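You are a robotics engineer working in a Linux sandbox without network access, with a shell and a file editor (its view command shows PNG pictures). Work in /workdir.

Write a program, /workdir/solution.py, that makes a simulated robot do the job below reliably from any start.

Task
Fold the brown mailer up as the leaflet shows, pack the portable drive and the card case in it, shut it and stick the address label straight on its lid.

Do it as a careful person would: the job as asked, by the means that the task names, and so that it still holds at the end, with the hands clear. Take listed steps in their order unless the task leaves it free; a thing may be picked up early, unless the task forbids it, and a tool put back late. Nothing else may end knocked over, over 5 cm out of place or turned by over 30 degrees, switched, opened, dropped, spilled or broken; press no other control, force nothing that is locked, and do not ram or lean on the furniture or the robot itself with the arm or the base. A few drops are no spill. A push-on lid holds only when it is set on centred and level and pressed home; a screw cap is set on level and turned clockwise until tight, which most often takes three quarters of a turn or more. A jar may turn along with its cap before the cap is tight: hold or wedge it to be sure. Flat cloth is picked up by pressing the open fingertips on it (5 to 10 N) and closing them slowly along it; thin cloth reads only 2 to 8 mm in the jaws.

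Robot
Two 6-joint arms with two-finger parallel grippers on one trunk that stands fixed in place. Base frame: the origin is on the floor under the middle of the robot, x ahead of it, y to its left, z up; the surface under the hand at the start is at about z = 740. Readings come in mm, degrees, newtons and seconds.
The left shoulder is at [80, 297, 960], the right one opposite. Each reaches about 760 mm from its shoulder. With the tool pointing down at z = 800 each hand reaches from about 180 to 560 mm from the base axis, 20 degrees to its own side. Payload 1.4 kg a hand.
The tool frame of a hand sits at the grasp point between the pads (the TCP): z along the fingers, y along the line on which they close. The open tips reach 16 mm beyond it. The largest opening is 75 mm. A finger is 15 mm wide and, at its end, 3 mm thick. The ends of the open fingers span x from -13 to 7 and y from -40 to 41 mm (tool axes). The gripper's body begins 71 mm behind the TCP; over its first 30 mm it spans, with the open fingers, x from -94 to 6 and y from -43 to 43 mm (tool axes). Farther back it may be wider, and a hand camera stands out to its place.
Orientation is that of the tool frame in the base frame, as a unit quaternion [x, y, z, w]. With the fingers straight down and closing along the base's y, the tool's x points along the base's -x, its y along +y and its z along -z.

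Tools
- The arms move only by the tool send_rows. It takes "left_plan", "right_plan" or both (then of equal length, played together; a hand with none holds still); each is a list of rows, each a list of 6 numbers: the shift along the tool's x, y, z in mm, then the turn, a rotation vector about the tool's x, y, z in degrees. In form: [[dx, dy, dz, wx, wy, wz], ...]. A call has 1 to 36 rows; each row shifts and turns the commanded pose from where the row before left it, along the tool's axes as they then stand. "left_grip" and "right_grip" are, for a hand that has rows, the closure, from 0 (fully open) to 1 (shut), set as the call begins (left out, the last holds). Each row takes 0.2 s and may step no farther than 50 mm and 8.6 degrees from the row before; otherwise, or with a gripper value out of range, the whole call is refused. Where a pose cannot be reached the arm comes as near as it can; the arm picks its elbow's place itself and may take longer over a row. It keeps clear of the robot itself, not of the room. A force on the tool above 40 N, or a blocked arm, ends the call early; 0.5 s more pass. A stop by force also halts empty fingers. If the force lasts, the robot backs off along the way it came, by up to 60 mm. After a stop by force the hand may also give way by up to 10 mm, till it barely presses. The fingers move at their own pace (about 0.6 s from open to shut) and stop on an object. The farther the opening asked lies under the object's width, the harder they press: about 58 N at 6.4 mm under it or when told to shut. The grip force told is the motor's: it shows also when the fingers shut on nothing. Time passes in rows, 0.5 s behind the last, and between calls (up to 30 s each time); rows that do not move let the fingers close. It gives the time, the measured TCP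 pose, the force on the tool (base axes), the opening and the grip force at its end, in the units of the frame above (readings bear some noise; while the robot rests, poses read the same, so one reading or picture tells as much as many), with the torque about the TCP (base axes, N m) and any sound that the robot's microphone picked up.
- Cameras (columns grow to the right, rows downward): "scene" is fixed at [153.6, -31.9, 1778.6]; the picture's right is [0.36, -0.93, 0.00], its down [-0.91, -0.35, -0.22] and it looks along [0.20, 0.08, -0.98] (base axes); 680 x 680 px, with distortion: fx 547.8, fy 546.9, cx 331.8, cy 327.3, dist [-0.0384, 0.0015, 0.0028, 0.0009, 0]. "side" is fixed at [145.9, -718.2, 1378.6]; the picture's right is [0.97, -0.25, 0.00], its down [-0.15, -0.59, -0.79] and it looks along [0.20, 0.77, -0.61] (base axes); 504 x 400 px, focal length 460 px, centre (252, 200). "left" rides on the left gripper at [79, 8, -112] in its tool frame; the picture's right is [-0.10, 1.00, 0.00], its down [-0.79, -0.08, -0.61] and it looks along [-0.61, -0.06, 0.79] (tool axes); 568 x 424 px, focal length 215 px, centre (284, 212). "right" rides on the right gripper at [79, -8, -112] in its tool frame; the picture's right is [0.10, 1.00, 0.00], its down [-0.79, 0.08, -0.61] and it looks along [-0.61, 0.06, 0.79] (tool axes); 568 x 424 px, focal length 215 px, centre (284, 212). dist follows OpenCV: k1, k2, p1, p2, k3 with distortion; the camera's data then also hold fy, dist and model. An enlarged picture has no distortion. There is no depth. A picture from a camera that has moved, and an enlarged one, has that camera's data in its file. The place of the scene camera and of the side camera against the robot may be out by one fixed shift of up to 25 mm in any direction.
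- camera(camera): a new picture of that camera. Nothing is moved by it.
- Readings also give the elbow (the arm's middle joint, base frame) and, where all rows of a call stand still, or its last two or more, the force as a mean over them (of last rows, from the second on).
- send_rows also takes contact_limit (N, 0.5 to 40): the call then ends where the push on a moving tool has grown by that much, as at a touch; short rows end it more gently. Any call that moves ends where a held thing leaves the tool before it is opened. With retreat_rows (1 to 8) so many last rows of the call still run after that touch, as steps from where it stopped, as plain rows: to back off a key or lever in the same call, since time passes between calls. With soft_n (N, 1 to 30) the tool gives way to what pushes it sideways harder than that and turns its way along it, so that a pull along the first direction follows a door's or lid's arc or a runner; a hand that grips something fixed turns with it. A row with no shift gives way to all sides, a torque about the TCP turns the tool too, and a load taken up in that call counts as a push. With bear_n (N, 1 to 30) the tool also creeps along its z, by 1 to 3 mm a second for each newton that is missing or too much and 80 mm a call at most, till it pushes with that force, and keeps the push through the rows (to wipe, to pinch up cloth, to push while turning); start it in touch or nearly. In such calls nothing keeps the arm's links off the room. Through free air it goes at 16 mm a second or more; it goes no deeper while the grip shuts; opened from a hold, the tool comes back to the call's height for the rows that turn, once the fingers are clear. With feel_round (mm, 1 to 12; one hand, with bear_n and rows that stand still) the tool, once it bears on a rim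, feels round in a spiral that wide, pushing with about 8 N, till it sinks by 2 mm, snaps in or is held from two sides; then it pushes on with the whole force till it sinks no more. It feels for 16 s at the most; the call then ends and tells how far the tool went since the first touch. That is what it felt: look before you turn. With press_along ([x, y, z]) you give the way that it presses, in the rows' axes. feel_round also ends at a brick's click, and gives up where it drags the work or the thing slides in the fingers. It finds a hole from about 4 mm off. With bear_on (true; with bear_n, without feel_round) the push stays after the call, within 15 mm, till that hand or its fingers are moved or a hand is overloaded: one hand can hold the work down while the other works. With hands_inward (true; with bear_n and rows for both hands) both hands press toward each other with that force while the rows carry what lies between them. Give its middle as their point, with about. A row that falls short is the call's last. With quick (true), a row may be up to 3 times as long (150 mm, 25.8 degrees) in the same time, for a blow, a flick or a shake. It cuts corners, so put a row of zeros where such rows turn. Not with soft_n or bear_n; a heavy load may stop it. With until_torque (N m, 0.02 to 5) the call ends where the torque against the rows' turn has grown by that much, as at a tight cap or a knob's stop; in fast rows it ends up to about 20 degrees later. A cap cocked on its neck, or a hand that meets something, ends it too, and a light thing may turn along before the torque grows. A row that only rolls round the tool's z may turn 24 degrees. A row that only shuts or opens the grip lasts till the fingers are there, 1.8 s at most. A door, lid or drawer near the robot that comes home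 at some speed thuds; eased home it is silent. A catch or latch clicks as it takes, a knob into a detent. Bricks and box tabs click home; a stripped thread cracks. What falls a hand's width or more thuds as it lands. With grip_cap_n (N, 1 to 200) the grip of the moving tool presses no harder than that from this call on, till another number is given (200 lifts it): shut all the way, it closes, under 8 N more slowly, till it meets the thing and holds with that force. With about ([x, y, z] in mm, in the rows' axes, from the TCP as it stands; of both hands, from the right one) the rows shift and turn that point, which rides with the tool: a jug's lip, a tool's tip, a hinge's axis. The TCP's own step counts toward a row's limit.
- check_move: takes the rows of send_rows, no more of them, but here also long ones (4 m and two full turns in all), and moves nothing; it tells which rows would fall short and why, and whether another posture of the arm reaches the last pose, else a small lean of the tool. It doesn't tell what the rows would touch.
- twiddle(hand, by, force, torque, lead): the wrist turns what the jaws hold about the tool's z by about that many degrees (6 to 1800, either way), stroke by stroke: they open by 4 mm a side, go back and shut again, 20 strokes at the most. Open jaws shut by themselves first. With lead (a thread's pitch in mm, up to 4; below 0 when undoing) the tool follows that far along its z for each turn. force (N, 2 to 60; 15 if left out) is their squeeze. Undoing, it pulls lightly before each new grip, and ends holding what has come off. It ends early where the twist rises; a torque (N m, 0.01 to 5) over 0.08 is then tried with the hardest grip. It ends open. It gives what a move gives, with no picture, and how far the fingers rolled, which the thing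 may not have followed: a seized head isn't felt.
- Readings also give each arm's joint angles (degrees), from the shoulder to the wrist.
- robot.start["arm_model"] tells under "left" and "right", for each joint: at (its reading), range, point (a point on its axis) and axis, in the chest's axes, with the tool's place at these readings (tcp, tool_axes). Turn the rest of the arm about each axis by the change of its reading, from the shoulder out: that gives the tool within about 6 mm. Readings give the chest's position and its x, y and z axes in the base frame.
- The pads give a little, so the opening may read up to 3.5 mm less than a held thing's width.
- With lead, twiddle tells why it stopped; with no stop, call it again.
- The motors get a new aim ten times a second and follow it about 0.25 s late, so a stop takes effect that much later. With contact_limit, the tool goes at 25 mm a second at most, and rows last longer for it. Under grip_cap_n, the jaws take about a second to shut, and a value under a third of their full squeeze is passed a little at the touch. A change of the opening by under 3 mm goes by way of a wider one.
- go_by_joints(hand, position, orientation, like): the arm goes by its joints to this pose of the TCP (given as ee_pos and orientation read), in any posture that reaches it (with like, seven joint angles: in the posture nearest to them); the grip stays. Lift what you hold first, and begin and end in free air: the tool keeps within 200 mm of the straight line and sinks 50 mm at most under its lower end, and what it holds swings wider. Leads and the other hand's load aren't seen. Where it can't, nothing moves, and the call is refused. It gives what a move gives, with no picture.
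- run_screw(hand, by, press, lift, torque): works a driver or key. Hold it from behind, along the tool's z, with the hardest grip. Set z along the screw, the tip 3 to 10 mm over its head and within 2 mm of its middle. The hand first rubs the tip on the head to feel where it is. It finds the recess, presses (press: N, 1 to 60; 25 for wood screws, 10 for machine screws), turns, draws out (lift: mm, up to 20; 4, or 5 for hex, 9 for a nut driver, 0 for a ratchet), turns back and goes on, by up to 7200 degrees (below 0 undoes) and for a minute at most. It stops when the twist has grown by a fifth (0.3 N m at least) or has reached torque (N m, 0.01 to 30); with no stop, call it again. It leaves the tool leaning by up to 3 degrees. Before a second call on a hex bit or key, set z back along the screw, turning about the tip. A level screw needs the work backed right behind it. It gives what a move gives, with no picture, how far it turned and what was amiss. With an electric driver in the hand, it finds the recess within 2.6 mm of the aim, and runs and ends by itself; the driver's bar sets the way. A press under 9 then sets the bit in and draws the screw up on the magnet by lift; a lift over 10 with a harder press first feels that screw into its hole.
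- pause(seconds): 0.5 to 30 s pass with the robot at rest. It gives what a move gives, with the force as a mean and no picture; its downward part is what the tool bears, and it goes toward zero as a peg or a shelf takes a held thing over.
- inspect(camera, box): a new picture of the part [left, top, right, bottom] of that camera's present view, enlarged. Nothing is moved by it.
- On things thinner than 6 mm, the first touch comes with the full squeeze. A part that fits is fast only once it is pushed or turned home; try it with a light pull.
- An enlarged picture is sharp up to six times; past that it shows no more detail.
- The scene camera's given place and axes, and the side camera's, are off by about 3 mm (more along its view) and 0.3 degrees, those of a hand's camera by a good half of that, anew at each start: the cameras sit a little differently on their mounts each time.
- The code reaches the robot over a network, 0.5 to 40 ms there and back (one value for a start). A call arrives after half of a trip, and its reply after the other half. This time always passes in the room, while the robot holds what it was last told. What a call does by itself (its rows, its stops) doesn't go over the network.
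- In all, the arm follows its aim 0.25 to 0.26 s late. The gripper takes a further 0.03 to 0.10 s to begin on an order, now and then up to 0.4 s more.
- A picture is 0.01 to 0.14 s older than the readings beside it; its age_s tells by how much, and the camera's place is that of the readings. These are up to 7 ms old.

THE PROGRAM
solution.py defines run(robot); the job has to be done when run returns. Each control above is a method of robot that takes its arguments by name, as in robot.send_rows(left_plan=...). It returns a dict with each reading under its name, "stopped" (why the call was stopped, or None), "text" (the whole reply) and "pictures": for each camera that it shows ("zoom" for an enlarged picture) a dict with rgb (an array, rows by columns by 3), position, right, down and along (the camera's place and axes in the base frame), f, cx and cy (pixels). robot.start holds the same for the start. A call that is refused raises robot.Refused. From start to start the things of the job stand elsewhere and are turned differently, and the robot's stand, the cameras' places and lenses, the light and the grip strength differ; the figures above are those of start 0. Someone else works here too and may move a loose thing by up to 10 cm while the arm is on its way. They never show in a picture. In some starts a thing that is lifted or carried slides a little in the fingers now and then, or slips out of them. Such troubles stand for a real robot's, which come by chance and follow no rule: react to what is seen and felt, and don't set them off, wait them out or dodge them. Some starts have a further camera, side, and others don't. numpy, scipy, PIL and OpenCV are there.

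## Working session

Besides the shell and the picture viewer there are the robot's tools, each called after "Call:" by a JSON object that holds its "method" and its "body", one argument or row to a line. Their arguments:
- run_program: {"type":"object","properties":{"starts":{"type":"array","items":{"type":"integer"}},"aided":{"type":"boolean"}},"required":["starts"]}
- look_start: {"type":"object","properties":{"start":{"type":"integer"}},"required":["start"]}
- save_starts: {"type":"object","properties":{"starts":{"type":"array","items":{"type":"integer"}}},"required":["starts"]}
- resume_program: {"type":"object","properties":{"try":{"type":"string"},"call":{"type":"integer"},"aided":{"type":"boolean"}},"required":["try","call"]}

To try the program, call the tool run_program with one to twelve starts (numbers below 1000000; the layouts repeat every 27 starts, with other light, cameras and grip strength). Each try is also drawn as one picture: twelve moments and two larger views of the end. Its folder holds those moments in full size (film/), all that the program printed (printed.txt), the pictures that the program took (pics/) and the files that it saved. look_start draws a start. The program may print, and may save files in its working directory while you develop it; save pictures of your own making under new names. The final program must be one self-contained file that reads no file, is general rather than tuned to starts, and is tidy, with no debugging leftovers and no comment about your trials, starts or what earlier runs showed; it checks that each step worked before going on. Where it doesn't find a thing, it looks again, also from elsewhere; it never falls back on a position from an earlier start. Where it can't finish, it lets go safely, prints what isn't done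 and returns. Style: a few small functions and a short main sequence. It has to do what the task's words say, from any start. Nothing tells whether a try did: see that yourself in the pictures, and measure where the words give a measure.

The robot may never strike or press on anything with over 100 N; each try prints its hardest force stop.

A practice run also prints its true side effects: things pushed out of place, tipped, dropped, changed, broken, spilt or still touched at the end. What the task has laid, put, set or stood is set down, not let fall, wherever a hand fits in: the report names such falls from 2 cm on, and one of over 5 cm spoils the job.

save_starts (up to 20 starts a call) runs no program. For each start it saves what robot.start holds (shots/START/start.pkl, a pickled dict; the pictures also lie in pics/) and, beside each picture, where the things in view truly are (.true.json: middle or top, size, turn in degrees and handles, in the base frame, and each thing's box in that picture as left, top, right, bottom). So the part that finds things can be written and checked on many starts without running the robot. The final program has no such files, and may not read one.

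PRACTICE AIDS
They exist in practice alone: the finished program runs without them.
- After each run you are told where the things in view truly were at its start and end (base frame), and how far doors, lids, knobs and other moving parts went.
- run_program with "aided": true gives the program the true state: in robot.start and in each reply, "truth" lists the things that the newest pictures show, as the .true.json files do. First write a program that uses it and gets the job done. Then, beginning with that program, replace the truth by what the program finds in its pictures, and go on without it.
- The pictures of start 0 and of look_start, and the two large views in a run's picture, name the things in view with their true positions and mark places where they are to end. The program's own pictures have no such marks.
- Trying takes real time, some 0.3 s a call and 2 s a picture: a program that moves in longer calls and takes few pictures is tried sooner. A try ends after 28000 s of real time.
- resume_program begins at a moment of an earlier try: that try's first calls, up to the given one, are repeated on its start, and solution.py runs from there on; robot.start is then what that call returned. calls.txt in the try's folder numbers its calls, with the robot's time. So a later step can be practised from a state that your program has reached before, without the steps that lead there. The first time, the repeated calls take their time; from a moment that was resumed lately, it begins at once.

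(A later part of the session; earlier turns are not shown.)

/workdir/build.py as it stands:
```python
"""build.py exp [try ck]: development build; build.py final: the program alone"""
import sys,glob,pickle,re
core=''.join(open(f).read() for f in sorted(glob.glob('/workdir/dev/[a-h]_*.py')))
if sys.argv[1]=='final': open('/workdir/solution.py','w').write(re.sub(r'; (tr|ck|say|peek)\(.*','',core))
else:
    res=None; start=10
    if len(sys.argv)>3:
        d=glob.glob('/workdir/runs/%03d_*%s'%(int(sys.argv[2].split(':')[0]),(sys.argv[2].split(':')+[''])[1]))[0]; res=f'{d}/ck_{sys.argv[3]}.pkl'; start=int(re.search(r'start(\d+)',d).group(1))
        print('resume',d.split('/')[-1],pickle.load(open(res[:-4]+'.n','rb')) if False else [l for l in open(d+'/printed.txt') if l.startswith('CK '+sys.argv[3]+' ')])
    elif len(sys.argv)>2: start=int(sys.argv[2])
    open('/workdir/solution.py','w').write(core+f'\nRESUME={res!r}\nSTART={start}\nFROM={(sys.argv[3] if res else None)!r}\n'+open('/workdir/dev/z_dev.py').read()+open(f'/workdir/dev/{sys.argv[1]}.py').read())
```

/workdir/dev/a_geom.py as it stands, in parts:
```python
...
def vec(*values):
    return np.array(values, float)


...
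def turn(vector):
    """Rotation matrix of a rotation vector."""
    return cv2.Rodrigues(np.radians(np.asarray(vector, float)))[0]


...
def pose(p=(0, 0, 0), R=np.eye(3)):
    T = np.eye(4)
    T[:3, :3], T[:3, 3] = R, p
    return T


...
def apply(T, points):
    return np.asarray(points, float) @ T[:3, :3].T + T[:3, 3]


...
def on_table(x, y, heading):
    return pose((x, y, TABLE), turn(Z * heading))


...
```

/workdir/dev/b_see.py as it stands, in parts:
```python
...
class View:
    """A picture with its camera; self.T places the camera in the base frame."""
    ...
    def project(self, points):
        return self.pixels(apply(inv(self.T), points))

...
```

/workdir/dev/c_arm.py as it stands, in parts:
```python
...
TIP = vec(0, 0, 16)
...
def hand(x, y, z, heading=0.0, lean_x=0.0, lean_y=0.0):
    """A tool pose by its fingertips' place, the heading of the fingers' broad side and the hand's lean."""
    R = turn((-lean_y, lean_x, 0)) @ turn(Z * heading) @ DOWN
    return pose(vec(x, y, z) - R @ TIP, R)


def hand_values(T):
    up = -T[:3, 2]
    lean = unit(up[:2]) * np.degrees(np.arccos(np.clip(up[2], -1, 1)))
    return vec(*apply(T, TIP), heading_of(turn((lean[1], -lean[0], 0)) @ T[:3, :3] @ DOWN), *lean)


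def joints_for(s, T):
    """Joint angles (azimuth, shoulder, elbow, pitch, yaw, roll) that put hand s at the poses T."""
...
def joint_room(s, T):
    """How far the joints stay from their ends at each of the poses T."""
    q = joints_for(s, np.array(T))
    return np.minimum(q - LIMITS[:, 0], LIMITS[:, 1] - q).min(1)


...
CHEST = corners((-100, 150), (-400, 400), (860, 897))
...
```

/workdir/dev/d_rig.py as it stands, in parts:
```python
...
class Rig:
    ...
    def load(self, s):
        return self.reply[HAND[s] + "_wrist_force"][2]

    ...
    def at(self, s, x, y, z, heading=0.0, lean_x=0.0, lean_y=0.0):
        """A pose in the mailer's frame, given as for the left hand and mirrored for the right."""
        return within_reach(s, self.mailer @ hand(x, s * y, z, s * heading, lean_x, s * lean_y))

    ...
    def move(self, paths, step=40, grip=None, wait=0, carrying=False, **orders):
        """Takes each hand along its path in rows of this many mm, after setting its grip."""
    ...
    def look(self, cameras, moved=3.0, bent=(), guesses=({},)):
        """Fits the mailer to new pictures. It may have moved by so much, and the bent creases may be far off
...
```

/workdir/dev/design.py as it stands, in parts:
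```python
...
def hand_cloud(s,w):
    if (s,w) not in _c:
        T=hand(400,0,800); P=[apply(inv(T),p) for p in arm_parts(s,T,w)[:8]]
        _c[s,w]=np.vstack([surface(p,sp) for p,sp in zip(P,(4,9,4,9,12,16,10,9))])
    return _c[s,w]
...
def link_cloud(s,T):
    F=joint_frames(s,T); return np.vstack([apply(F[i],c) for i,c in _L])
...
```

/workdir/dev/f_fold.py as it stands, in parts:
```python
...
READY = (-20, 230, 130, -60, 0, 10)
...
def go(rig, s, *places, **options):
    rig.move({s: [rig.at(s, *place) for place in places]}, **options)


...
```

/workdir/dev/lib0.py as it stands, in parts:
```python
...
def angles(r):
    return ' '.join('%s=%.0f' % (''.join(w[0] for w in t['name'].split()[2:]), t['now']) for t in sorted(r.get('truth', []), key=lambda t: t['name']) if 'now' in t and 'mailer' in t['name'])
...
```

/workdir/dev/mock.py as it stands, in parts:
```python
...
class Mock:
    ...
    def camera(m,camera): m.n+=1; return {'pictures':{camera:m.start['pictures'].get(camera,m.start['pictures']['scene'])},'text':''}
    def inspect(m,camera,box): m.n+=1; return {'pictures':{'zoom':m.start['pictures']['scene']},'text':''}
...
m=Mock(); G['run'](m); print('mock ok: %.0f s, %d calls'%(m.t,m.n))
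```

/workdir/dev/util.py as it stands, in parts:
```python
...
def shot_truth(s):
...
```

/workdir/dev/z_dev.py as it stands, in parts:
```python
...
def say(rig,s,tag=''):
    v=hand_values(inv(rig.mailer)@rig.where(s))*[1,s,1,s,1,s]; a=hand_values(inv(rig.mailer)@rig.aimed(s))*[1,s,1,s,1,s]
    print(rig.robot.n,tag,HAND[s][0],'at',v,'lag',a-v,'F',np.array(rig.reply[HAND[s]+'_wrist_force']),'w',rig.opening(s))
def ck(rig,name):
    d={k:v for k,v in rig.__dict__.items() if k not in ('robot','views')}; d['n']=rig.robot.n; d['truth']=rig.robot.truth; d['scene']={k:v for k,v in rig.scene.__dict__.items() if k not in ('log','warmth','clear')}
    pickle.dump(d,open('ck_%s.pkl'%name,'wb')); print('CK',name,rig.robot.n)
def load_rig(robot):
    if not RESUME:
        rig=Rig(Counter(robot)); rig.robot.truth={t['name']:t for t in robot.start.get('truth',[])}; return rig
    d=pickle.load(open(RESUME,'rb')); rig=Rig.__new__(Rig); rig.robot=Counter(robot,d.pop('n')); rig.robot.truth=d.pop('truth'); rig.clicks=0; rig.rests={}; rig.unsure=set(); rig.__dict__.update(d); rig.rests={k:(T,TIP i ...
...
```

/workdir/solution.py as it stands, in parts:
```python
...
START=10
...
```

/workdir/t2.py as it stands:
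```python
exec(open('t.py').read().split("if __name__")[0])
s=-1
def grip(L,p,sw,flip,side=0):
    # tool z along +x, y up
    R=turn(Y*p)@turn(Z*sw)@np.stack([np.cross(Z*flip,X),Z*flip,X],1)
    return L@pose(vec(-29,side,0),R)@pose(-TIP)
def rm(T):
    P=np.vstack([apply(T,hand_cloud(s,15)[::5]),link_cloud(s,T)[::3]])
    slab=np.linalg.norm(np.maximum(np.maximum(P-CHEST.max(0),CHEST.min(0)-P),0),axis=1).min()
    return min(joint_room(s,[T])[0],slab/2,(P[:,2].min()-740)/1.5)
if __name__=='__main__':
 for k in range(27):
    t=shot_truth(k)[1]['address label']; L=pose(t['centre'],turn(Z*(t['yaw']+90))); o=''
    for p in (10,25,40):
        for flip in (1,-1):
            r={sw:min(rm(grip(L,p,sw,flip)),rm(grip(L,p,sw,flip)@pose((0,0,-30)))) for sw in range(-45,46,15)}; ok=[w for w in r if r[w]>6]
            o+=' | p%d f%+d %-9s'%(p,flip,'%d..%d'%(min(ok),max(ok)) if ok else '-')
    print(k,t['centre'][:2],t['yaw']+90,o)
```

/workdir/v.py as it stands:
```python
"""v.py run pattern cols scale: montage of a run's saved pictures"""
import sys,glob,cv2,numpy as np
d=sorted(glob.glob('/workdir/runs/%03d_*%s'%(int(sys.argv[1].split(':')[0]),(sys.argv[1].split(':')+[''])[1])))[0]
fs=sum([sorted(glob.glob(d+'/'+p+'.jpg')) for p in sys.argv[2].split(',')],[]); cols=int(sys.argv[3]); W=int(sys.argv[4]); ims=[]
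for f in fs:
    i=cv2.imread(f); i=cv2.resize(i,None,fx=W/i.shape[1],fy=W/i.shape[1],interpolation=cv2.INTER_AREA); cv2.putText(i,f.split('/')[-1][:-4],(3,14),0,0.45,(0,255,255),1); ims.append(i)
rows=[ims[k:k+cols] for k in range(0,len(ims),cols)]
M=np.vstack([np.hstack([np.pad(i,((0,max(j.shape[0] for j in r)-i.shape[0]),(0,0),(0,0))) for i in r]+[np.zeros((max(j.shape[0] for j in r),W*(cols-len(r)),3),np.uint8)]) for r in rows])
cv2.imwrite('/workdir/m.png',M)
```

```bash
cd /workdir; ls start0/pics pics | head -30; ls runs/073_start10 | head -80; cat shots/10/pics/*scene*.true.json | python3 -c "
import json,sys
d=json.load(sys.stdin)
for t in d['things']:
    if 'mailer ' not in t['name']: print(t)
print({k:v for k,v in d.items() if k!='things'})"
```

```text
pics:

start0/pics:
000_left.json
000_left.png
000_right.json
000_right.png
000_scene.json
000_scene.png
000_side.json
000_side.png
calls.txt
ck_flap.pkl
ck_free.pkl
ck_shut.pkl
ck_wing-1.pkl
ck_wing1.pkl
ck_wings.pkl
film
film.png
o367_1.jpg
o367_scene.jpg
o382_1.jpg
o382_scene.jpg
o409_-1.jpg
o409_scene.jpg
o415_-1.jpg
o415_1.jpg
o415_scene.jpg
pics
printed.txt
r360_side.jpg
r362_side.jpg
r367_1.jpg
r367_scene.jpg
r371_1.jpg
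r373_1.jpg
r377_1.jpg
r382_1.jpg
r382_scene.jpg
r398_-1.jpg
r400_-1.jpg
r404_-1.jpg
r409_-1.jpg
r409_scene.jpg
r415_-1.jpg
r415_1.jpg
r415_scene.jpg
r426_-1.jpg
r430_1.jpg
r432_1.jpg
r434_1.jpg
r436_1.jpg
r438_1.jpg
r440_1.jpg
r442_1.jpg
r444_1.jpg
r446_1.jpg
r448_1.jpg
r450_1.jpg
r452_sidez.jpg
r459_sidez.jpg
r460_scene.jpg
solution.py
{'name': 'brown mailer', 'centre': [397.0, -44.0, 741.0], 'size': [196.0, 123.0, 3.0], 'yaw': -90.0, 'tilt': 0, 'foot_top_z': [740.0, 743.0], 'box': [295, 323, 373, 405]}
{'name': 'portable drive', 'centre': [362.0, 283.0, 749.0], 'size': [92.0, 54.0, 18.0], 'yaw': -15.0, 'tilt': 0, 'foot_top_z': [740.0, 758.0], 'box': [187, 294, 232, 339]}
{'name': 'card case', 'centre': [584.0, 210.0, 748.0], 'size': [72.0, 46.0, 17.0], 'yaw': 147.0, 'tilt': 0, 'foot_top_z': [740.0, 757.0], 'box': [267, 230, 303, 262]}
{'name': 'address label', 'centre': [527.0, -394.0, 815.0], 'size': [70.0, 90.0, 0.0], 'yaw': -88.0, 'tilt': 0, 'foot_top_z': [814.0, 816.0], 'box': [510, 355, 558, 410]}
{'time_s': 0.0}
```

View /workdir/start0/pics/000_scene.png

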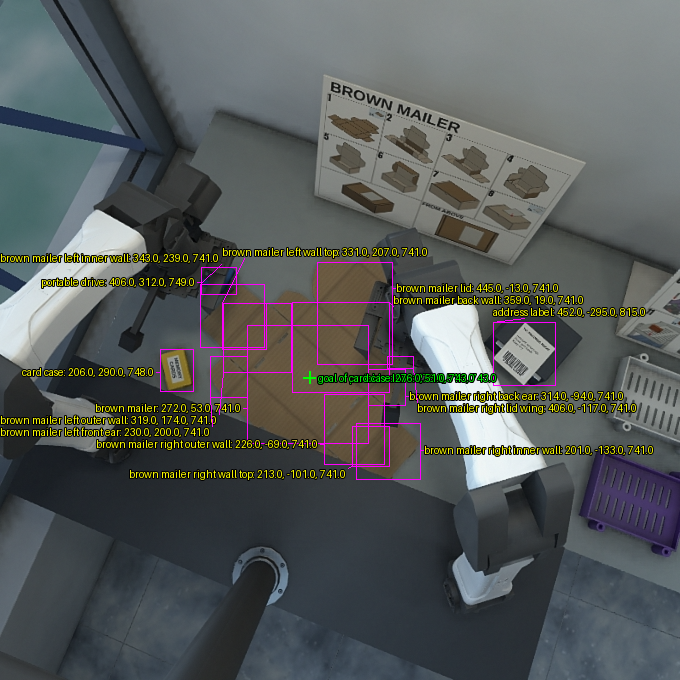

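```bash
cd /workdir; cat > dev/l1.py <<'E'
def shot(rig,cam,tag,box=None):
    R=rig.robot
    im=(R.inspect(camera=cam,box=box)['pictures']['zoom'] if box else R.camera(camera=cam)['pictures'][cam])['rgb'][...,::-1].astype(np.float32)
    cv2.imwrite('r%03d_%s.jpg'%(R.n,tag),np.clip(im*110/im.mean(),0,255).astype(np.uint8))
    t=R.fresh.get('address label'); print(R.n,tag,t and {k:t[k] for k in t if k not in ('name','box')}); R.fresh.pop('address label',None)
def zoom(rig,cam,C,r,tag):
    v=View(pickle.load(open('/workdir/shots/%d/start.pkl'%START,'rb'))['pictures'][cam]); m=v.project(vec(*C)); h=r*v.f[0]/np.linalg.norm(vec(*C)-v.T[:3,3]); W,H=v.rgb.shape[1::-1]
    shot(rig,cam,tag,[max(0,int(m[0]-h)),max(0,int(m[1]-h*.8)),min(W,int(m[0]+h)),min(H,int(m[1]+h*.8))])
def pinch_pose(L,p,sw,flip,deep=16,side=0):
    R=turn(Y*p)@turn(Z*sw)@np.stack([np.cross(Z*flip,X),Z*flip,X],1)
    return L@pose(vec(deep-45,side,0),R)@pose(-TIP)
def run(robot):
    rig=load_rig(robot); s=-1
    rig.angles.update(back=91,lid=87,flap=92)
    rig.look([1,-1,'scene'],moved=8)
    zoom(rig,'scene',(740,-80,880),260,'leaf'); zoom(rig,'side',(740,-80,880),260,'leafside')
    zoom(rig,'scene',(527,-394,815),110,'label'); zoom(rig,'side',(527,-394,800),110,'labelside')
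    L=pose((527,-394,815),turn(Z*2))
    rig.move({s:[hand(440,-380,900,0,-20,0)]},grip=0.6); shot(rig,'right','above')
    rig.move({s:[hand(420,-394,840,0,-50,0)]}); shot(rig,'right','front')
E
python3 build.py l1 73 free && python3 dev/mock.py
```

```text
resume 073_start10 ['CK free 460\n']
461 leaf None
462 leafside None
463 label None
464 labelside None
466 above None
468 front None
mock ok: 4 s, 8 calls
```

Call:
{"method": "resume_program", "body": {
  "try": "073_start10",
  "call": 460,
  "aided": true
}}

```text
start 10: the program ran to its end; ended at 813 s after 11 calls; force stops 0; side effects: none; picture: runs/074_start10/film.png
truly, at the start (base frame, mm): brown mailer middle [397.0, -44.0, 741.0], turned -90.0 degrees; portable drive middle [362.0, 283.0, 749.0], turned -15.0 degrees; brown mailer inside top [401.0, -44.0, 743.0], turned -90.0 degrees; card case middle [584.0, 210.0, 748.0], turned 147.0 degrees; address label middle [527.0, -394.0, 815.0], turned -88.0 degrees; brown mailer right front ear middle [304.0, -166.0, 741.0], turned to -0.0 degrees (shut 90.0, open 0.0); brown mailer front wall middle [304.0, -44.0, 741.0], turned to 0.0 degrees (shut 90.0, open 0.0); brown mailer right outer wall middle [396.0, -174.0, 741.0], turned to 0.0 degrees (shut 90.0, open 0.0); brown mailer right wall top middle [396.0, -209.0, 741.0], turned to 0.0 degrees (shut 90.0, open 0.0); brown mailer right inner wall middle [395.0, -243.0, 741.0], turned to 0.0 degrees (shut 90.0, open 0.0); brown mailer right back ear middle [488.0, -167.0, 741.0], turned to 0.0 degrees (shut 90.0, open 0.0); brown mailer back wall middle [490.0, -45.0, 741.0], turned to -0.0 degrees (shut 90.0, open 0.0); brown mailer left front ear middle [306.0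, 79.0, 741.0], turned to -0.0 degrees (shut 90.0, open 0.0); brown mailer left outer wall middle [397.0, 86.0, 741.0], turned to 0.0 degrees (shut 90.0, open 0.0); brown mailer left wall top middle [397.0, 121.0, 741.0], turned to 0.0 degrees (shut 90.0, open 0.0); brown mailer right lid wing middle [581.0, -156.0, 741.0], turned to 0.0 degrees (shut 90.0, open 0.0)
truly, at the end (base frame, mm): brown mailer middle [420.0, -62.0, 741.0], turned -100.0 degrees; address label middle [527.0, -394.0, 815.0], turned -88.0 degrees; brown mailer left wall top middle [436.0, 32.0, 805.0], turned to 87.4 degrees (shut 90.0, open 0.0); brown mailer left front ear middle [399.0, 38.0, 774.0], turned to 89.5 degrees (shut 90.0, open 0.0); brown mailer left outer wall middle [436.0, 35.0, 773.0], turned to 89.6 degrees (shut 90.0, open 0.0); label feeder middle [565.0, -393.0, 777.0], turned -88.0 degrees; brown mailer left inner wall middle [435.0, 28.0, 774.0], turned to 91.9 degrees (shut 90.0, open 0.0); brown mailer left lid wing middle [432.0, 20.0, 783.0], turned to 100.3 degrees (shut 90.0, open 0.0); purple receipt tray middle [385.0, -580.0, 757.0], turned 0.0 degrees; brown mailer right wall top middle [403.0, -156.0, 805.0], turned to 89.5 degrees (shut 90.0, open 0.0); brown mailer lid middle [420.0, -62.0, 806.0], turned to 87.2 degrees (shut 90.0, open 0.0); brown mailer right outer wall middle [403.0, -159.0, 773.0], turned to 89.6 degrees (shut 90.0, open 0.0); brown mailer tuck flap middle [361.0, -52.0, 780.0], turned to 91.6 degrees (shut 90.0, open 0.0); brown mailer right inner wall middle [404.0, -152.0, 774.0], turned to 89.8 degrees (shut 90.0, open 0.0); brown mailer front wall middle [356.0, -51.0, 773.0], turned to 84.6 degrees (shut 90.0, open 0.0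); brown mailer right lid wing middle [404.0, -143.0, 783.0], turned to 101.4 degrees (shut 90.0, open 0.0)
truly, parts that move: brown mailer right front ear turns from 90 (shut) to 0 (open) degrees: -0 at the start, -0 to 89.5 on the way, 89.5 at the end; brown mailer front wall turns from 90 (shut) to 0 (open) degrees: 0 at the start, 0 to 84.7 on the way, 84.6 at the end; brown mailer right outer wall turns from 90 (shut) to 0 (open) degrees: 0 at the start, 0 to 89.6 on the way, 89.6 at the end; brown mailer right wall top turns from 90 (shut) to 0 (open) degrees: 0 at the start, 0 to 90.7 on the way, 89.5 at the end; brown mailer right inner wall turns from 90 (shut) to 0 (open) degrees: 0 at the start, 0 to 89.8 on the way, 89.8 at the end; brown mailer right back ear turns from 90 (shut) to 0 (open) degrees: 0 at the start, 0 to 89.6 on the way, 89.6 at the end; brown mailer back wall turns from 90 (shut) to 0 (open) degrees: -0 at the start, -0 to 91.2 on the way, 91.2 at the end; brown mailer left front ear turns from 90 (shut) to 0 (open) degrees: -0 at the start, -0 to 89.5 on the way, 89.5 at the end
463 look q0.66 box 419 -64 -10 err -1 -2 0 front=86/? back=92/? lid=87 flap=90/? feL=90 beL=90/? wL=100 oL=90 tL=87 iL=92 feR=90 beR=89/? wR=101 oR=90 tR=90 iR=90
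464 leaf {'centre': [527.0, -394.0, 815.0], 'size': [70.0, 90.0, 0.0], 'yaw': -88.0, 'tilt': 0, 'foot_top_z': [814.0, 816.0]}
465 leafside {'centre': [527.0, -394.0, 815.0], 'size': [70.0, 90.0, 0.0], 'yaw': -88.0, 'tilt': 0, 'foot_top_z': [814.0, 816.0]}
466 label {'centre': [527.0, -394.0, 815.0], 'size': [70.0, 90.0, 0.0], 'yaw': -88.0, 'tilt': 0, 'foot_top_z': [814.0, 816.0]}
467 labelside {'centre': [527.0, -394.0, 815.0], 'size': [70.0, 90.0, 0.0], 'yaw': -88.0, 'tilt': 0, 'foot_top_z': [814.0, 816.0]}
469 above {'centre': [527.0, -394.0, 815.0], 'size': [70.0, 90.0, 0.0], 'yaw': -88.0, 'tilt': 0, 'foot_top_z': [814.0, 816.0]}
471 front {'centre': [527.0, -394.0, 815.0], 'size': [70.0, 90.0, 0.0], 'yaw': -88.0, 'tilt': 0, 'foot_top_z': [814.0, 816.0]}
```

```bash
cd /workdir; python3 v.py 74 'r464*,r466*,r467*,r469*,r471*,r465*' 3 560
```

```text
(no output)
```

View /workdir/m.png

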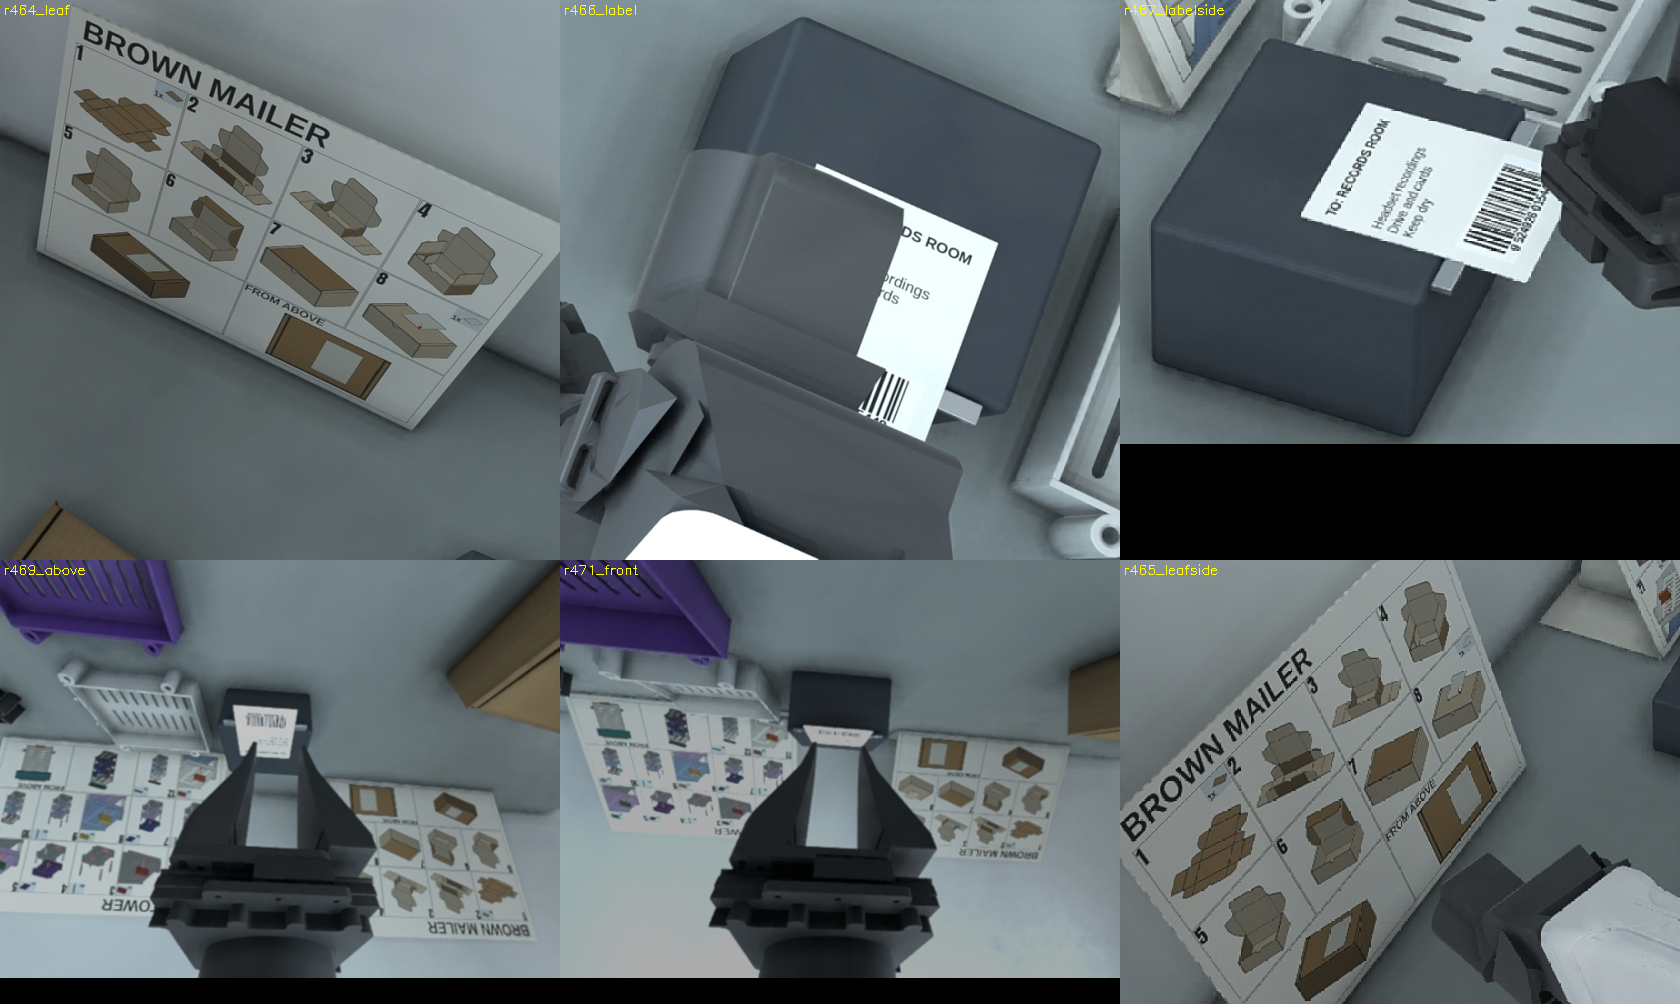

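```bash
cd /workdir; cat t.py | head -20; cat > t3.py <<'E'
exec(open('t2.py').read().split("if __name__")[0])
for x0,y0,h in ((385,-60,0),(400,-60,0),(420,-62,-10),(400,0,0),(400,60,0),(430,-60,0),(400,-60,15)):
    L=on_table(x0,y0,h)@pose((0,-20,69)); o=''
    for p in (15,25,35,45):
        for flip in (1,-1):
            r={sw:min(rm(grip(L,p,sw,flip)),rm(pose((-25,0,3))@grip(L,p,sw,flip))) for sw in range(-15,91,15)}; ok=[w for w in r if r[w]>5]
            o+=' | p%d f%+d %-7s'%(p,flip,'%d..%d'%(min(ok),max(ok)) if ok else '-')
    print(x0,y0,h,o)
for k in range(27):
    t=shot_truth(k)[1]['address label']; L=pose(t['centre'],turn(Z*(t['yaw']+90))); o=''
    for p in (15,25,35,45):
        for flip in (1,-1):
            r={sw:min(rm(grip(L,p,sw,flip)),rm(grip(L,p,sw,flip)@pose((0,0,-30)))) for sw in range(-45,91,15)}; ok=[w for w in r if r[w]>5]
            o+=' | p%d f%+d %-7s'%(p,flip,'%d..%d'%(min(ok),max(ok)) if ok else '-')
    print(k,t['centre'][:2],t['yaw']+90,o)
E
python3 t3.py
```

```text
exec(open('dev/design.py').read())
base={'front':84.4,'back':84.4,'lid':7,**{(n,k):90 for k in (1,-1) for n in ('front ear','back ear','outer','top','inner')}}
def rep(s,B,poses,angs,w,tip,pin=None,tag=''):
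    out=[]
    for T,ang in zip(poses,angs):
        d=clearance(s,T,B,ang,w,tip); k=min(d,key=d.get); h='' if pin is None else ' h%d'%min(99,cKDTree(body(-s,pin,0)).query(body(s,T,w))[0].min())
        out.append('r%.0f %s%.0f%s'%(joint_room(s,[T])[0],nm(k),d[k],h))
    print(tag,' | '.join(out))
if __name__=='__main__':
 for s,x0,y0 in ((1,410,-60),(1,400,40),(-1,410,-60),(-1,400,40)):
  B=on_table(x0,y0,0); pin=B@mh(-s,(-10,35,21,0,-32,12))
  d=clearance(-s,pin,B,base,0,35); print(s,x0,y0,'pin',min(d,key=d.get),round(min(d.values())))
  for sw in (-10,-25):
    Q=(0,30,60,90,110); angs=[{**base,'flap':q} for q in Q]
    rep(s,B,[B@folded(a)['flap']@pose((274,70*s,HALF),turn(Z*sw*s)@turn(-X*90*s)@DOWN) for a in angs],[{**a,'flap':180} for a in angs],3,40,pin,'flap%d'%sw)
  for lean in (60,72):
    Q=(-10,45,90,125,140); angs=[{**base,'flap':47,('wing',s):q} for q in Q]; P=[]
    for a in angs:
        p=apply(folded(a)['wing',s],(172,s*(WING+40),-2))*(1,s,1); P.append(B@mh(s,(p[0]+30,p[1],p[2],-90,0,lean)))
    rep(s,B,P,angs,60,12,pin,'wing%d'%lean)Traceback (most recent call last):
  File "/workdir/t3.py", line 1, in <module>
    exec(open('t2.py').read().split("if __name__")[0])
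    ~~~~^^^^^^^^^^^^^^^^^^^^^^^^^^^^^^^^^^^^^^^^^^^^^^
  File "<string>", line 1
    exec(open('t.py').read().split("
                                   ^
SyntaxError: unterminated string literal (detected at line 1)
```

```bash
cd /workdir; cat > dev/reach.py <<'E'
exec(open('/workdir/dev/design.py').read())
def grip(L,p,sw,flip,side=0):
    R=turn(Y*p)@turn(Z*sw)@np.stack([np.cross(Z*flip,X),Z*flip,X],1)
    return L@pose(vec(-29,side,0),R)@pose(-TIP)
def rm(T,s=-1):
    P=np.vstack([apply(T,hand_cloud(s,15)[::5]),link_cloud(s,T)[::3]])
    slab=np.linalg.norm(np.maximum(np.maximum(P-CHEST.max(0),CHEST.min(0)-P),0),axis=1).min()
    return min(joint_room(s,[T])[0],slab/2,(P[:,2].min()-740)/1.5)
E
sed -i '1s/.*/exec(open("dev\/reach.py").read())/' t3.py; python3 t3.py
```

```text
385 -60 0  | p15 f+1 -       | p15 f-1 -       | p25 f+1 -       | p25 f-1 -       | p35 f+1 -       | p35 f-1 -       | p45 f+1 30..60  | p45 f-1 -15..45
400 -60 0  | p15 f+1 -       | p15 f-1 -       | p25 f+1 -       | p25 f-1 -       | p35 f+1 -       | p35 f-1 -15..-15 | p45 f+1 30..60  | p45 f-1 -15..60
420 -62 -10  | p15 f+1 -       | p15 f-1 -15..-15 | p25 f+1 -       | p25 f-1 -15..-15 | p35 f+1 -       | p35 f-1 -15..30 | p45 f+1 45..45  | p45 f-1 -15..60
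400 0 0  | p15 f+1 -       | p15 f-1 -       | p25 f+1 -       | p25 f-1 -       | p35 f+1 -       | p35 f-1 -15..-15 | p45 f+1 45..60  | p45 f-1 -15..60
400 60 0  | p15 f+1 -       | p15 f-1 -       | p25 f+1 -       | p25 f-1 -       | p35 f+1 45..45  | p35 f-1 -15..-15 | p45 f+1 -       | p45 f-1 -15..60
430 -60 0  | p15 f+1 -       | p15 f-1 -       | p25 f+1 -       | p25 f-1 -15..-15 | p35 f+1 15..60  | p35 f-1 -15..45 | p45 f+1 30..60  | p45 f-1 -15..75
400 -60 15  | p15 f+1 -       | p15 f-1 -       | p25 f+1 45..60  | p25 f-1 -       | p35 f+1 0..60   | p35 f-1 15..60  | p45 f+1 0..60   | p45 f-1 -15..60
0 [452.0, -295.0] -23.0  | p15 f+1 -       | p15 f-1 -30..-15 | p25 f+1 60..60  | p25 f-1 -45..15 | p35 f+1 0..60   | p35 f-1 -45..60 | p45 f+1 15..60  | p45 f-1 -45..60
1 [480.0, -385.0] 18.0  | p15 f+1 0..30   | p15 f-1 -       | p25 f+1 -15..30 | p25 f-1 -       | p35 f+1 -45..30 | p35 f-1 -45..-15 | p45 f+1 -45..30 | p45 f-1 -45..-15
2 [447.0, -313.0] 31.0  | p15 f+1 0..30   | p15 f-1 -       | p25 f+1 -15..30 | p25 f-1 -       | p35 f+1 -30..30 | p35 f-1 -       | p45 f+1 -45..30 | p45 f-1 -45..-30
3 [520.0, -426.0] -10.0  | p15 f+1 15..60  | p15 f-1 -45..30 | p25 f+1 -45..60 | p25 f-1 -45..30 | p35 f+1 -45..60 | p35 f-1 -45..30 | p45 f+1 -45..60 | p45 f-1 -45..30
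4 [530.0, -338.0] 12.0  | p15 f+1 15..45  | p15 f-1 -       | p25 f+1 -45..45 | p25 f-1 -45..15 | p35 f+1 -45..45 | p35 f-1 -45..15 | p45 f+1 -45..45 | p45 f-1 -45..0 
5 [379.0, -441.0] 6.0  | p15 f+1 15..30  | p15 f-1 -       | p25 f+1 0..30   | p25 f-1 -       | p35 f+1 -15..45 | p35 f-1 -       | p45 f+1 -15..45 | p45 f-1 -45..-45
6 [428.0, -402.0] 20.0  | p15 f+1 0..30   | p15 f-1 -       | p25 f+1 -15..30 | p25 f-1 -       | p35 f+1 -30..30 | p35 f-1 -       | p45 f+1 -30..30 | p45 f-1 -45..-30
7 [419.0, -412.0] -14.0  | p15 f+1 30..45  | p15 f-1 -45..-45 | p25 f+1 30..60  | p25 f-1 -45..-30 | p35 f+1 -30..60 | p35 f-1 -45..-15 | p45 f+1 -30..60 | p45 f-1 -45..15
8 [444.0, -459.0] 29.0  | p15 f+1 -15..15 | p15 f-1 -       | p25 f+1 -30..15 | p25 f-1 -       | p35 f+1 -45..15 | p35 f-1 -       | p45 f+1 -45..15 | p45 f-1 -      
9 [420.0, -326.0] 24.0  | p15 f+1 15..30  | p15 f-1 -       | p25 f+1 0..30   | p25 f-1 -       | p35 f+1 -15..45 | p35 f-1 -       | p45 f+1 -30..45 | p45 f-1 -45..-45
10 [527.0, -394.0] 2.0  | p15 f+1 15..45  | p15 f-1 -45..30 | p25 f+1 -45..45 | p25 f-1 -45..15 | p35 f+1 -45..45 | p35 f-1 -45..15 | p45 f+1 -45..45 | p45 f-1 -45..15
11 [595.0, -437.0] 29.0  | p15 f+1 -30..15 | p15 f-1 -15..-15 | p25 f+1 -45..15 | p25 f-1 -45..-30 | p35 f+1 -45..15 | p35 f-1 -45..-45 | p45 f+1 -45..15 | p45 f-1 -      
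12 [569.0, -391.0] -2.0  | p15 f+1 -45..45 | p15 f-1 -45..30 | p25 f+1 -45..45 | p25 f-1 -45..30 | p35 f+1 -45..45 | p35 f-1 -45..30 | p45 f+1 -45..45 | p45 f-1 -45..30
13 [415.0, -452.0] -22.0  | p15 f+1 30..45  | p15 f-1 -45..-45 | p25 f+1 30..60  | p25 f-1 -45..-15 | p35 f+1 -30..60 | p35 f-1 -45..30 | p45 f+1 -30..60 | p45 f-1 -45..30
14 [607.0, -422.0] -28.0  | p15 f+1 -30..75 | p15 f-1 -45..75 | p25 f+1 -15..60 | p25 f-1 -45..75 | p35 f+1 -15..60 | p35 f-1 -45..75 | p45 f+1 -15..60 | p45 f-1 -30..75
15 [379.0, -401.0] 17.0  | p15 f+1 15..30  | p15 f-1 -       | p25 f+1 15..30  | p25 f-1 -       | p35 f+1 -15..30 | p35 f-1 -       | p45 f+1 -15..30 | p45 f-1 -      
16 [505.0, -278.0] -16.0  | p15 f+1 60..60  | p15 f-1 -45..-15 | p25 f+1 0..60   | p25 f-1 -45..60 | p35 f+1 0..60   | p35 f-1 -45..60 | p45 f+1 0..60   | p45 f-1 -45..60
17 [476.0, -432.0] -2.0  | p15 f+1 15..45  | p15 f-1 -       | p25 f+1 -45..45 | p25 f-1 -45..15 | p35 f+1 -45..45 | p35 f-1 -45..15 | p45 f+1 -45..45 | p45 f-1 -45..0 
18 [491.0, -303.0] -34.0  | p15 f+1 -       | p15 f-1 -30..0  | p25 f+1 15..15  | p25 f-1 -30..15 | p35 f+1 15..60  | p35 f-1 -30..45 | p45 f+1 30..60  | p45 f-1 -30..75
19 [488.0, -336.0] -8.0  | p15 f+1 45..60  | p15 f-1 -45..-30 | p25 f+1 -30..60 | p25 f-1 -45..45 | p35 f+1 -30..60 | p35 f-1 -45..30 | p45 f+1 -30..60 | p45 f-1 -45..30
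20 [522.0, -383.0] -1.0  | p15 f+1 15..45  | p15 f-1 -45..30 | p25 f+1 -45..45 | p25 f-1 -45..30 | p35 f+1 -45..45 | p35 f-1 -45..15 | p45 f+1 -45..45 | p45 f-1 -45..15
21 [542.0, -365.0] 32.0  | p15 f+1 -15..15 | p15 f-1 -       | p25 f+1 -30..15 | p25 f-1 -30..-15 | p35 f+1 -45..30 | p35 f-1 -45..-30 | p45 f+1 -45..15 | p45 f-1 -45..-45
22 [415.0, -512.0] 13.0  | p15 f+1 -15..15 | p15 f-1 -       | p25 f+1 -30..15 | p25 f-1 -       | p35 f+1 -45..30 | p35 f-1 -       | p45 f+1 -45..30 | p45 f-1 -      
23 [477.0, -413.0] 5.0  | p15 f+1 15..45  | p15 f-1 -       | p25 f+1 0..45   | p25 f-1 -45..0  | p35 f+1 -45..45 | p35 f-1 -45..0  | p45 f+1 -45..45 | p45 f-1 -45..0 
24 [342.0, -538.0] 28.0  | p15 f+1 -30..0  | p15 f-1 -       | p25 f+1 -45..0  | p25 f-1 -       | p35 f+1 -45..0  | p35 f-1 -       | p45 f+1 -45..15 | p45 f-1 -      
25 [393.0, -465.0] -25.0  | p15 f+1 45..45  | p15 f-1 -45..-45 | p25 f+1 30..60  | p25 f-1 -45..-15 | p35 f+1 -30..60 | p35 f-1 -45..30 | p45 f+1 -30..60 | p45 f-1 -45..30
26 [460.0, -423.0] 20.0  | p15 f+1 0..30   | p15 f-1 -       | p25 f+1 -15..30 | p25 f-1 -       | p35 f+1 -45..30 | p35 f-1 -45..-30 | p45 f+1 -45..30 | p45 f-1 -45..-30
```

```bash
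cd /workdir; grep -n -i "drag\|slide" dev/e*.py dev/x*.py dev/lib0.py | head; for f in e1 e2 e3 e3b; do echo "## $f"; cat dev/$f.py; done | cut -c1-220; cat > t3.py <<'E'
exec(open("dev/reach.py").read())
for x0,y0,h in ((460,-60,0),(480,-60,0),(500,-60,0),(480,0,0),(480,60,0),(460,-60,15),(460,0,15),(480,-60,-10),(520,0,0)):
    L=on_table(x0,y0,h)@pose((0,-20,69)); o=''
    for p in (15,25,30,35):
        for flip in (1,-1):
            r={sw:min(rm(grip(L,p,sw,flip)),rm(pose((-25,0,3))@grip(L,p,sw,flip))) for sw in range(-15,91,15)}; ok=[w for w in r if r[w]>5]
            o+=' | p%d f%+d %-7s'%(p,flip,'%d..%d'%(min(ok),max(ok)) if ok else '-')
    print(x0,y0,h,o)
E
python3 t3.py
```

```text
## e1
def run(robot):
    g=Rig(robot)
    g.jump('left',[250,520,1000],DOWN)
    sc=g.cams['scene']
    for grip,xx in ((1,[0,0,-1]),(1,[0,-1,0]),(0,[0,0,-1])):
        R=frame([1,0,0],xx); p=np.array([500,-150,1250.])
        v=unit(p-sc['position']); R=frame(np.array([1,0,0])-v*v[0],v if xx[2] else xx)
        if not xx[2]: R=frame(R[:,2],np.cross(R[:,2],v)*-1 if np.cross(R[:,2],v)[1]>0 else np.cross(R[:,2],v))
        g.jump('right',p,R); g.go(right=[],still=2,grip=grip); g.say('right')
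        r=g.zoom('scene',p-R[:,2]*70,130)
        pickle.dump((r['pictures']['zoom'],g.pose('right')),open(f'g{g.n}.pkl','wb'))
## e2
def run(robot):
    g=Rig(robot)
    m=thing(robot.start,'brown mailer'); c=np.array(m['centre']); c[2]=740; M=rot(Z,m['yaw']+90)
    W=lambda u,v,z: c+M@np.array([u,v,z],float)
    def look(tag):
        r=robot.camera(camera='right'); g.n+=1; m=thing(r,'brown mailer'); print('   ',g.n,tag,angles(r),m and (m['centre'],m['yaw'],m['tilt']))
    Rl=M@DOWN
    g.jump('left',W(0,60,120),Rl)
    g.go(left=[(W(0,60,35),Rl)],grip=1)
    g.go(left=[(W(0,60,9),Rl)],step=5); g.say('left','touch')
    R=M@rot(X,8)@DOWN
    off=np.array([0,-37.5,16.])
    T=lambda u,v,z,R=R: (W(u,v,z)-R@off,R)
    g.go(right=[T(0,-239,60),T(0,-239,10)],grip=0)
    g.go(right=[T(0,-239,-4)],step=3); g.say('right')
    p,Rm=g.pose('right'); z0=(p+Rm@off)[2]-740; print('z0',z0); look('')
    for v in (-232,-226,-220):
        g.go(right=[T(0,v,z0-1)],step=2); g.say('right',v)
    look('pushed')
    for v,z in ((-220,4),(-220,10),(-214,25),(-204,45)):
        g.go(right=[T(0,v,z0+z)],step=3); g.say('right',v); look('')
    g.zoom('side',W(0,-150,30),150)
## e3
def run(robot):
    g=Rig(robot)
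    m=thing(robot.start,'brown mailer'); c=np.array(m['centre']); c[2]=740; M=rot(Z,m['yaw']+90)
    W=lambda u,v,z: c+M@np.array([u,v,z],float)
    def look(tag,cam='side'):
        r=robot.camera(camera=cam); g.n+=1; m=thing(r,'brown mailer'); t=thing(r,'brown mailer front wall'); print('   ',g.n,tag,t and t['now'],m and (m['centre'],m['yaw'],m['tilt']))
    off=np.array([0,0,16.])
    T=lambda u,v,z,R: (W(u,v,z)-R@off,R)
    Rl=M@rot(X,-25)@rot(Z,-30)@DOWN
    g.jump('left',*T(25,70,120,Rl))
    g.go(left=[T(25,70,20,Rl)],grip=1)
    g.go(left=[T(25,70,-7,Rl)],step=5)
    off=np.array([0,37.5,16.])
    def Rr(t): return M@rot(Y,-t)@rot(Z,90)@DOWN
    g.go(right=[T(-134,-50,100,Rr(8)),T(-134,-50,10,Rr(8))],grip=0)
    g.go(right=[T(-134,-50,-3,Rr(8))],step=4); g.say('right')
    p,Rm=g.pose('right'); z0=(p+Rm@off)[2]-740; print(z0)
    g.go(right=[T(-108,-50,z0-1,Rr(8))],step=4); g.say('right')
    robot.inspect(camera='right',box=[340,140,440,215]); g.n+=1
    def arc(a,r,o=0): return (-61.5-r*np.cos(np.radians(a))-o*np.sin(np.radians(a)),-50,z0+r*np.sin(np.radians(a))-o*np.cos(np.radians(a)))
    for a in (15,30,45):
        g.go(right=[T(*arc(b,50),Rr(8+b/3)) for b in (a-10,a-5,a)],step=10); g.say('right',a)
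        r=robot.inspect(camera='right',box=[340,140,440,215]); g.n+=1; print(angles(r))
    g.go(right=[T(*arc(45,85),Rr(20))]); look('free')
    off=np.array([0,0,16.])
    g.go(right=[T(-145,-50,60,Rr(20))],grip=1)
    g.go(right=[T(-135,-50,5,Rr(25))])
    tl=lambda a: np.interp(a,[0,60,120,170],[25,25,0,0])
    a0=20
    for a in (60,90,120,150):
        g.go(right=[T(*arc(b,52,4),Rr(tl(b))) for b in range(a0+5,a+1,5)],step=10); g.say('right',a); look('held')
        a0=int(a*0.3//5*5)
        g.go(right=[T(*arc(b,52,4),Rr(tl(b))) for b in range(a-5,a0-1,-5)],step=10); look('free')
    robot.pause(seconds=20); look('later')
## e3b
def run(robot):
    g=Rig(robot)
    m=thing(robot.start,'brown mailer'); c=np.array(m['centre']); c[2]=740; M=rot(Z,m['yaw']+90)
    W=lambda u,v,z: c+M@np.array([u,v,z],float)
    def look(tag,cam='side'):
        r=robot.camera(camera=cam); g.n+=1; m=thing(r,'brown mailer'); t=thing(r,'brown mailer front wall'); print('   ',g.n,tag,t and t['now'],m and (m['centre'],m['yaw'],m['tilt']))
    off=np.array([0,0,16.])
    T=lambda u,v,z,R: (W(u,v,z)-R@off,R)
    Rl=M@rot(X,-25)@rot(Z,-30)@DOWN
    g.jump('left',*T(25,70,120,Rl))
    g.go(left=[T(25,70,20,Rl)],grip=1)
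    g.go(left=[T(25,70,-7,Rl)],step=5); g.say('left','touch')
    def Rr(t): return M@rot(Y,-t)@rot(Z,90)@DOWN
    g.go(right=[T(-145,-50,100,Rr(35)),T(-140,-50,10,Rr(35))],grip=1); g.say('right')
    g.zoom('side',W(-100,0,130),300)
460 -60 0  | p15 f+1 -       | p15 f-1 -15..-15 | p25 f+1 -       | p25 f-1 -15..0  | p30 f+1 15..60  | p30 f-1 -15..30 | p35 f+1 15..60  | p35 f-1 -15..60
480 -60 0  | p15 f+1 -       | p15 f-1 -15..-15 | p25 f+1 0..60   | p25 f-1 -15..15 | p30 f+1 0..60   | p30 f-1 -15..45 | p35 f+1 15..60  | p35 f-1 -15..75
500 -60 0  | p15 f+1 -15..-15 | p15 f-1 -15..0  | p25 f+1 0..60   | p25 f-1 -15..30 | p30 f+1 0..60   | p30 f-1 -15..75 | p35 f+1 15..60  | p35 f-1 -15..75
480 0 0  | p15 f+1 -       | p15 f-1 -15..0  | p25 f+1 15..60  | p25 f-1 -15..45 | p30 f+1 15..60  | p30 f-1 -15..60 | p35 f+1 15..60  | p35 f-1 -15..60
480 60 0  | p15 f+1 0..15   | p15 f-1 -15..15 | p25 f+1 15..60  | p25 f-1 -15..45 | p30 f+1 30..60  | p30 f-1 -15..60 | p35 f+1 30..60  | p35 f-1 -15..75
460 -60 15  | p15 f+1 60..60  | p15 f-1 -       | p25 f+1 -15..60 | p25 f-1 -15..60 | p30 f+1 -15..60 | p30 f-1 -15..60 | p35 f+1 -15..60 | p35 f-1 -15..60
460 0 15  | p15 f+1 60..60  | p15 f-1 -       | p25 f+1 -15..60 | p25 f-1 -15..75 | p30 f+1 0..60   | p30 f-1 -15..75 | p35 f+1 0..60   | p35 f-1 -15..75
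480 -60 -10  | p15 f+1 -       | p15 f-1 -15..0  | p25 f+1 -       | p25 f-1 -15..15 | p30 f+1 30..30  | p30 f-1 -15..45 | p35 f+1 30..60  | p35 f-1 -15..45
520 0 0  | p15 f+1 0..0    | p15 f-1 -15..15 | p25 f+1 0..60   | p25 f-1 -15..60 | p30 f+1 15..60  | p30 f-1 -15..75 | p35 f+1 15..60  | p35 f-1 -15..75
```

```bash
cd /workdir; python3 - <<'E'
s=open('dev/l1.py').read()
open('dev/lab.py','w').write(s[:s.index('def run')])
E
cat > dev/l2.py <<'E'
exec(open('/workdir/dev/lab.py').read())
def run(robot):
    rig=load_rig(robot); s=-1
    rig.angles.update(back=91,lid=87,flap=92)
    rig.look([1,-1,'scene'],moved=8)
    go(rig,1,(-110,0,110,0,-35,0),(-85,0,42,0,-35,0),grip=0)
    goal=on_table(490,-62,5)
    rig.move({1:[rig.at(1,-66,0,42,0,-35,0),goal@hand(-63,0,42,0,-35,0)]},step=8); say(rig,1,'pushed')
    rig.move({1:[goal@hand(-85,0,45,0,-35,0),goal@hand(-90,0,120,0,-30,0)]},step=15)
    rig.mean[44:47]=490,-62,5; go(rig,1,READY)
    rig.look([1,-1,'scene'],moved=10); ck(rig,'pushed')
    L=pose((527,-394,815),turn(Z*2)); T=pinch_pose(L,28,20,1); back=pose((-50,0,3))
    rig.move({s:[hand(430,-380,880,45,-40,0),back@T]},grip=0.6); print(hand_values(T),joints_for(s,T[None])); shot(rig,'right','before')
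    rig.move({s:[T]},step=8); shot(rig,'right','round',[150,60,420,260]); zoom(rig,'side',(500,-394,815),80,'round')
    rig.grip(s,1,force=20); say(rig,s,'shut'); zoom(rig,'side',(500,-394,815),80,'shut'); ck(rig,'pinched')
    for d,h in ((10,5),(30,15),(60,30),(90,50)):
        rig.move({s:[pose((-d,0,h))@T]},step=5); say(rig,s,'pull'); zoom(rig,'side',(500-d/2,-394,815),100,'pull%d'%d)
    shot(rig,'right','held'); ck(rig,'held')
E
python3 build.py l2 73 free && python3 dev/mock.py
```

```text
resume 073_start10 ['CK free 460\n']
  NEAR [('run', 933)] {'slabl': 0}
  NEAR [('run', 935)] {'slabl': 2}
CK pushed 464
[ 498.  -395.   815.   -75.9  -58.1  -26.4] [[-33.8  40.5 124.8 -32.3 -49.7  64.8]]
466 before None
468 round None
469 round None
471 shut None
CK pinched 471
473 pull10 None
475 pull30 None
477 pull60 None
479 pull90 None
480 held None
CK held 480
mock ok: 28 s, 20 calls
```

```bash
cd /workdir; sed -i 's/(-110,0,110,0,-35,0)/(-95,0,110,0,-20,0)/; s/goal@hand(-90,0,120,0,-30,0)/goal@hand(-90,0,120,0,-15,0)/' dev/l2.py; python3 build.py l2 73 free && python3 dev/mock.py | grep -v None
```

```text
resume 073_start10 ['CK free 460\n']
  NEAR [('run', 933)] {'slabl': 0}
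  NEAR [('run', 935)] {'slabl': 2}
CK pushed 464
[ 498.  -395.   815.   -75.9  -58.1  -26.4] [[-33.8  40.5 124.8 -32.3 -49.7  64.8]]
CK pinched 471
CK held 480
mock ok: 27 s, 20 calls
```

```bash
cd /workdir; python3 - <<'E'
s=open('dev/l2.py').read()
s=s.replace("(-95,0,110,0,-20,0),(-85,0,42,0,-35,0)","(-90,0,110,0,-12,0),(-88,0,46,0,-22,0)").replace("rig.at(1,-66,0,42,0,-35,0),goal@hand(-63,0,42,0,-35,0)","rig.at(1,-74,0,46,0,-24,0),goal@hand(-72,0,46,0,-30,0)").replace("goal@hand(-85,0,45,0,-35,0)","goal@hand(-95,0,48,0,-30,0)")
open('dev/l2.py','w').write(s)
E
python3 build.py l2 73 free && python3 dev/mock.py | grep -v None
```

```text
resume 073_start10 ['CK free 460\n']
CK pushed 464
[ 498.  -395.   815.   -75.9  -58.1  -26.4] [[-33.8  40.5 124.8 -32.3 -49.7  64.8]]
CK pinched 471
CK held 480
mock ok: 26 s, 20 calls
```

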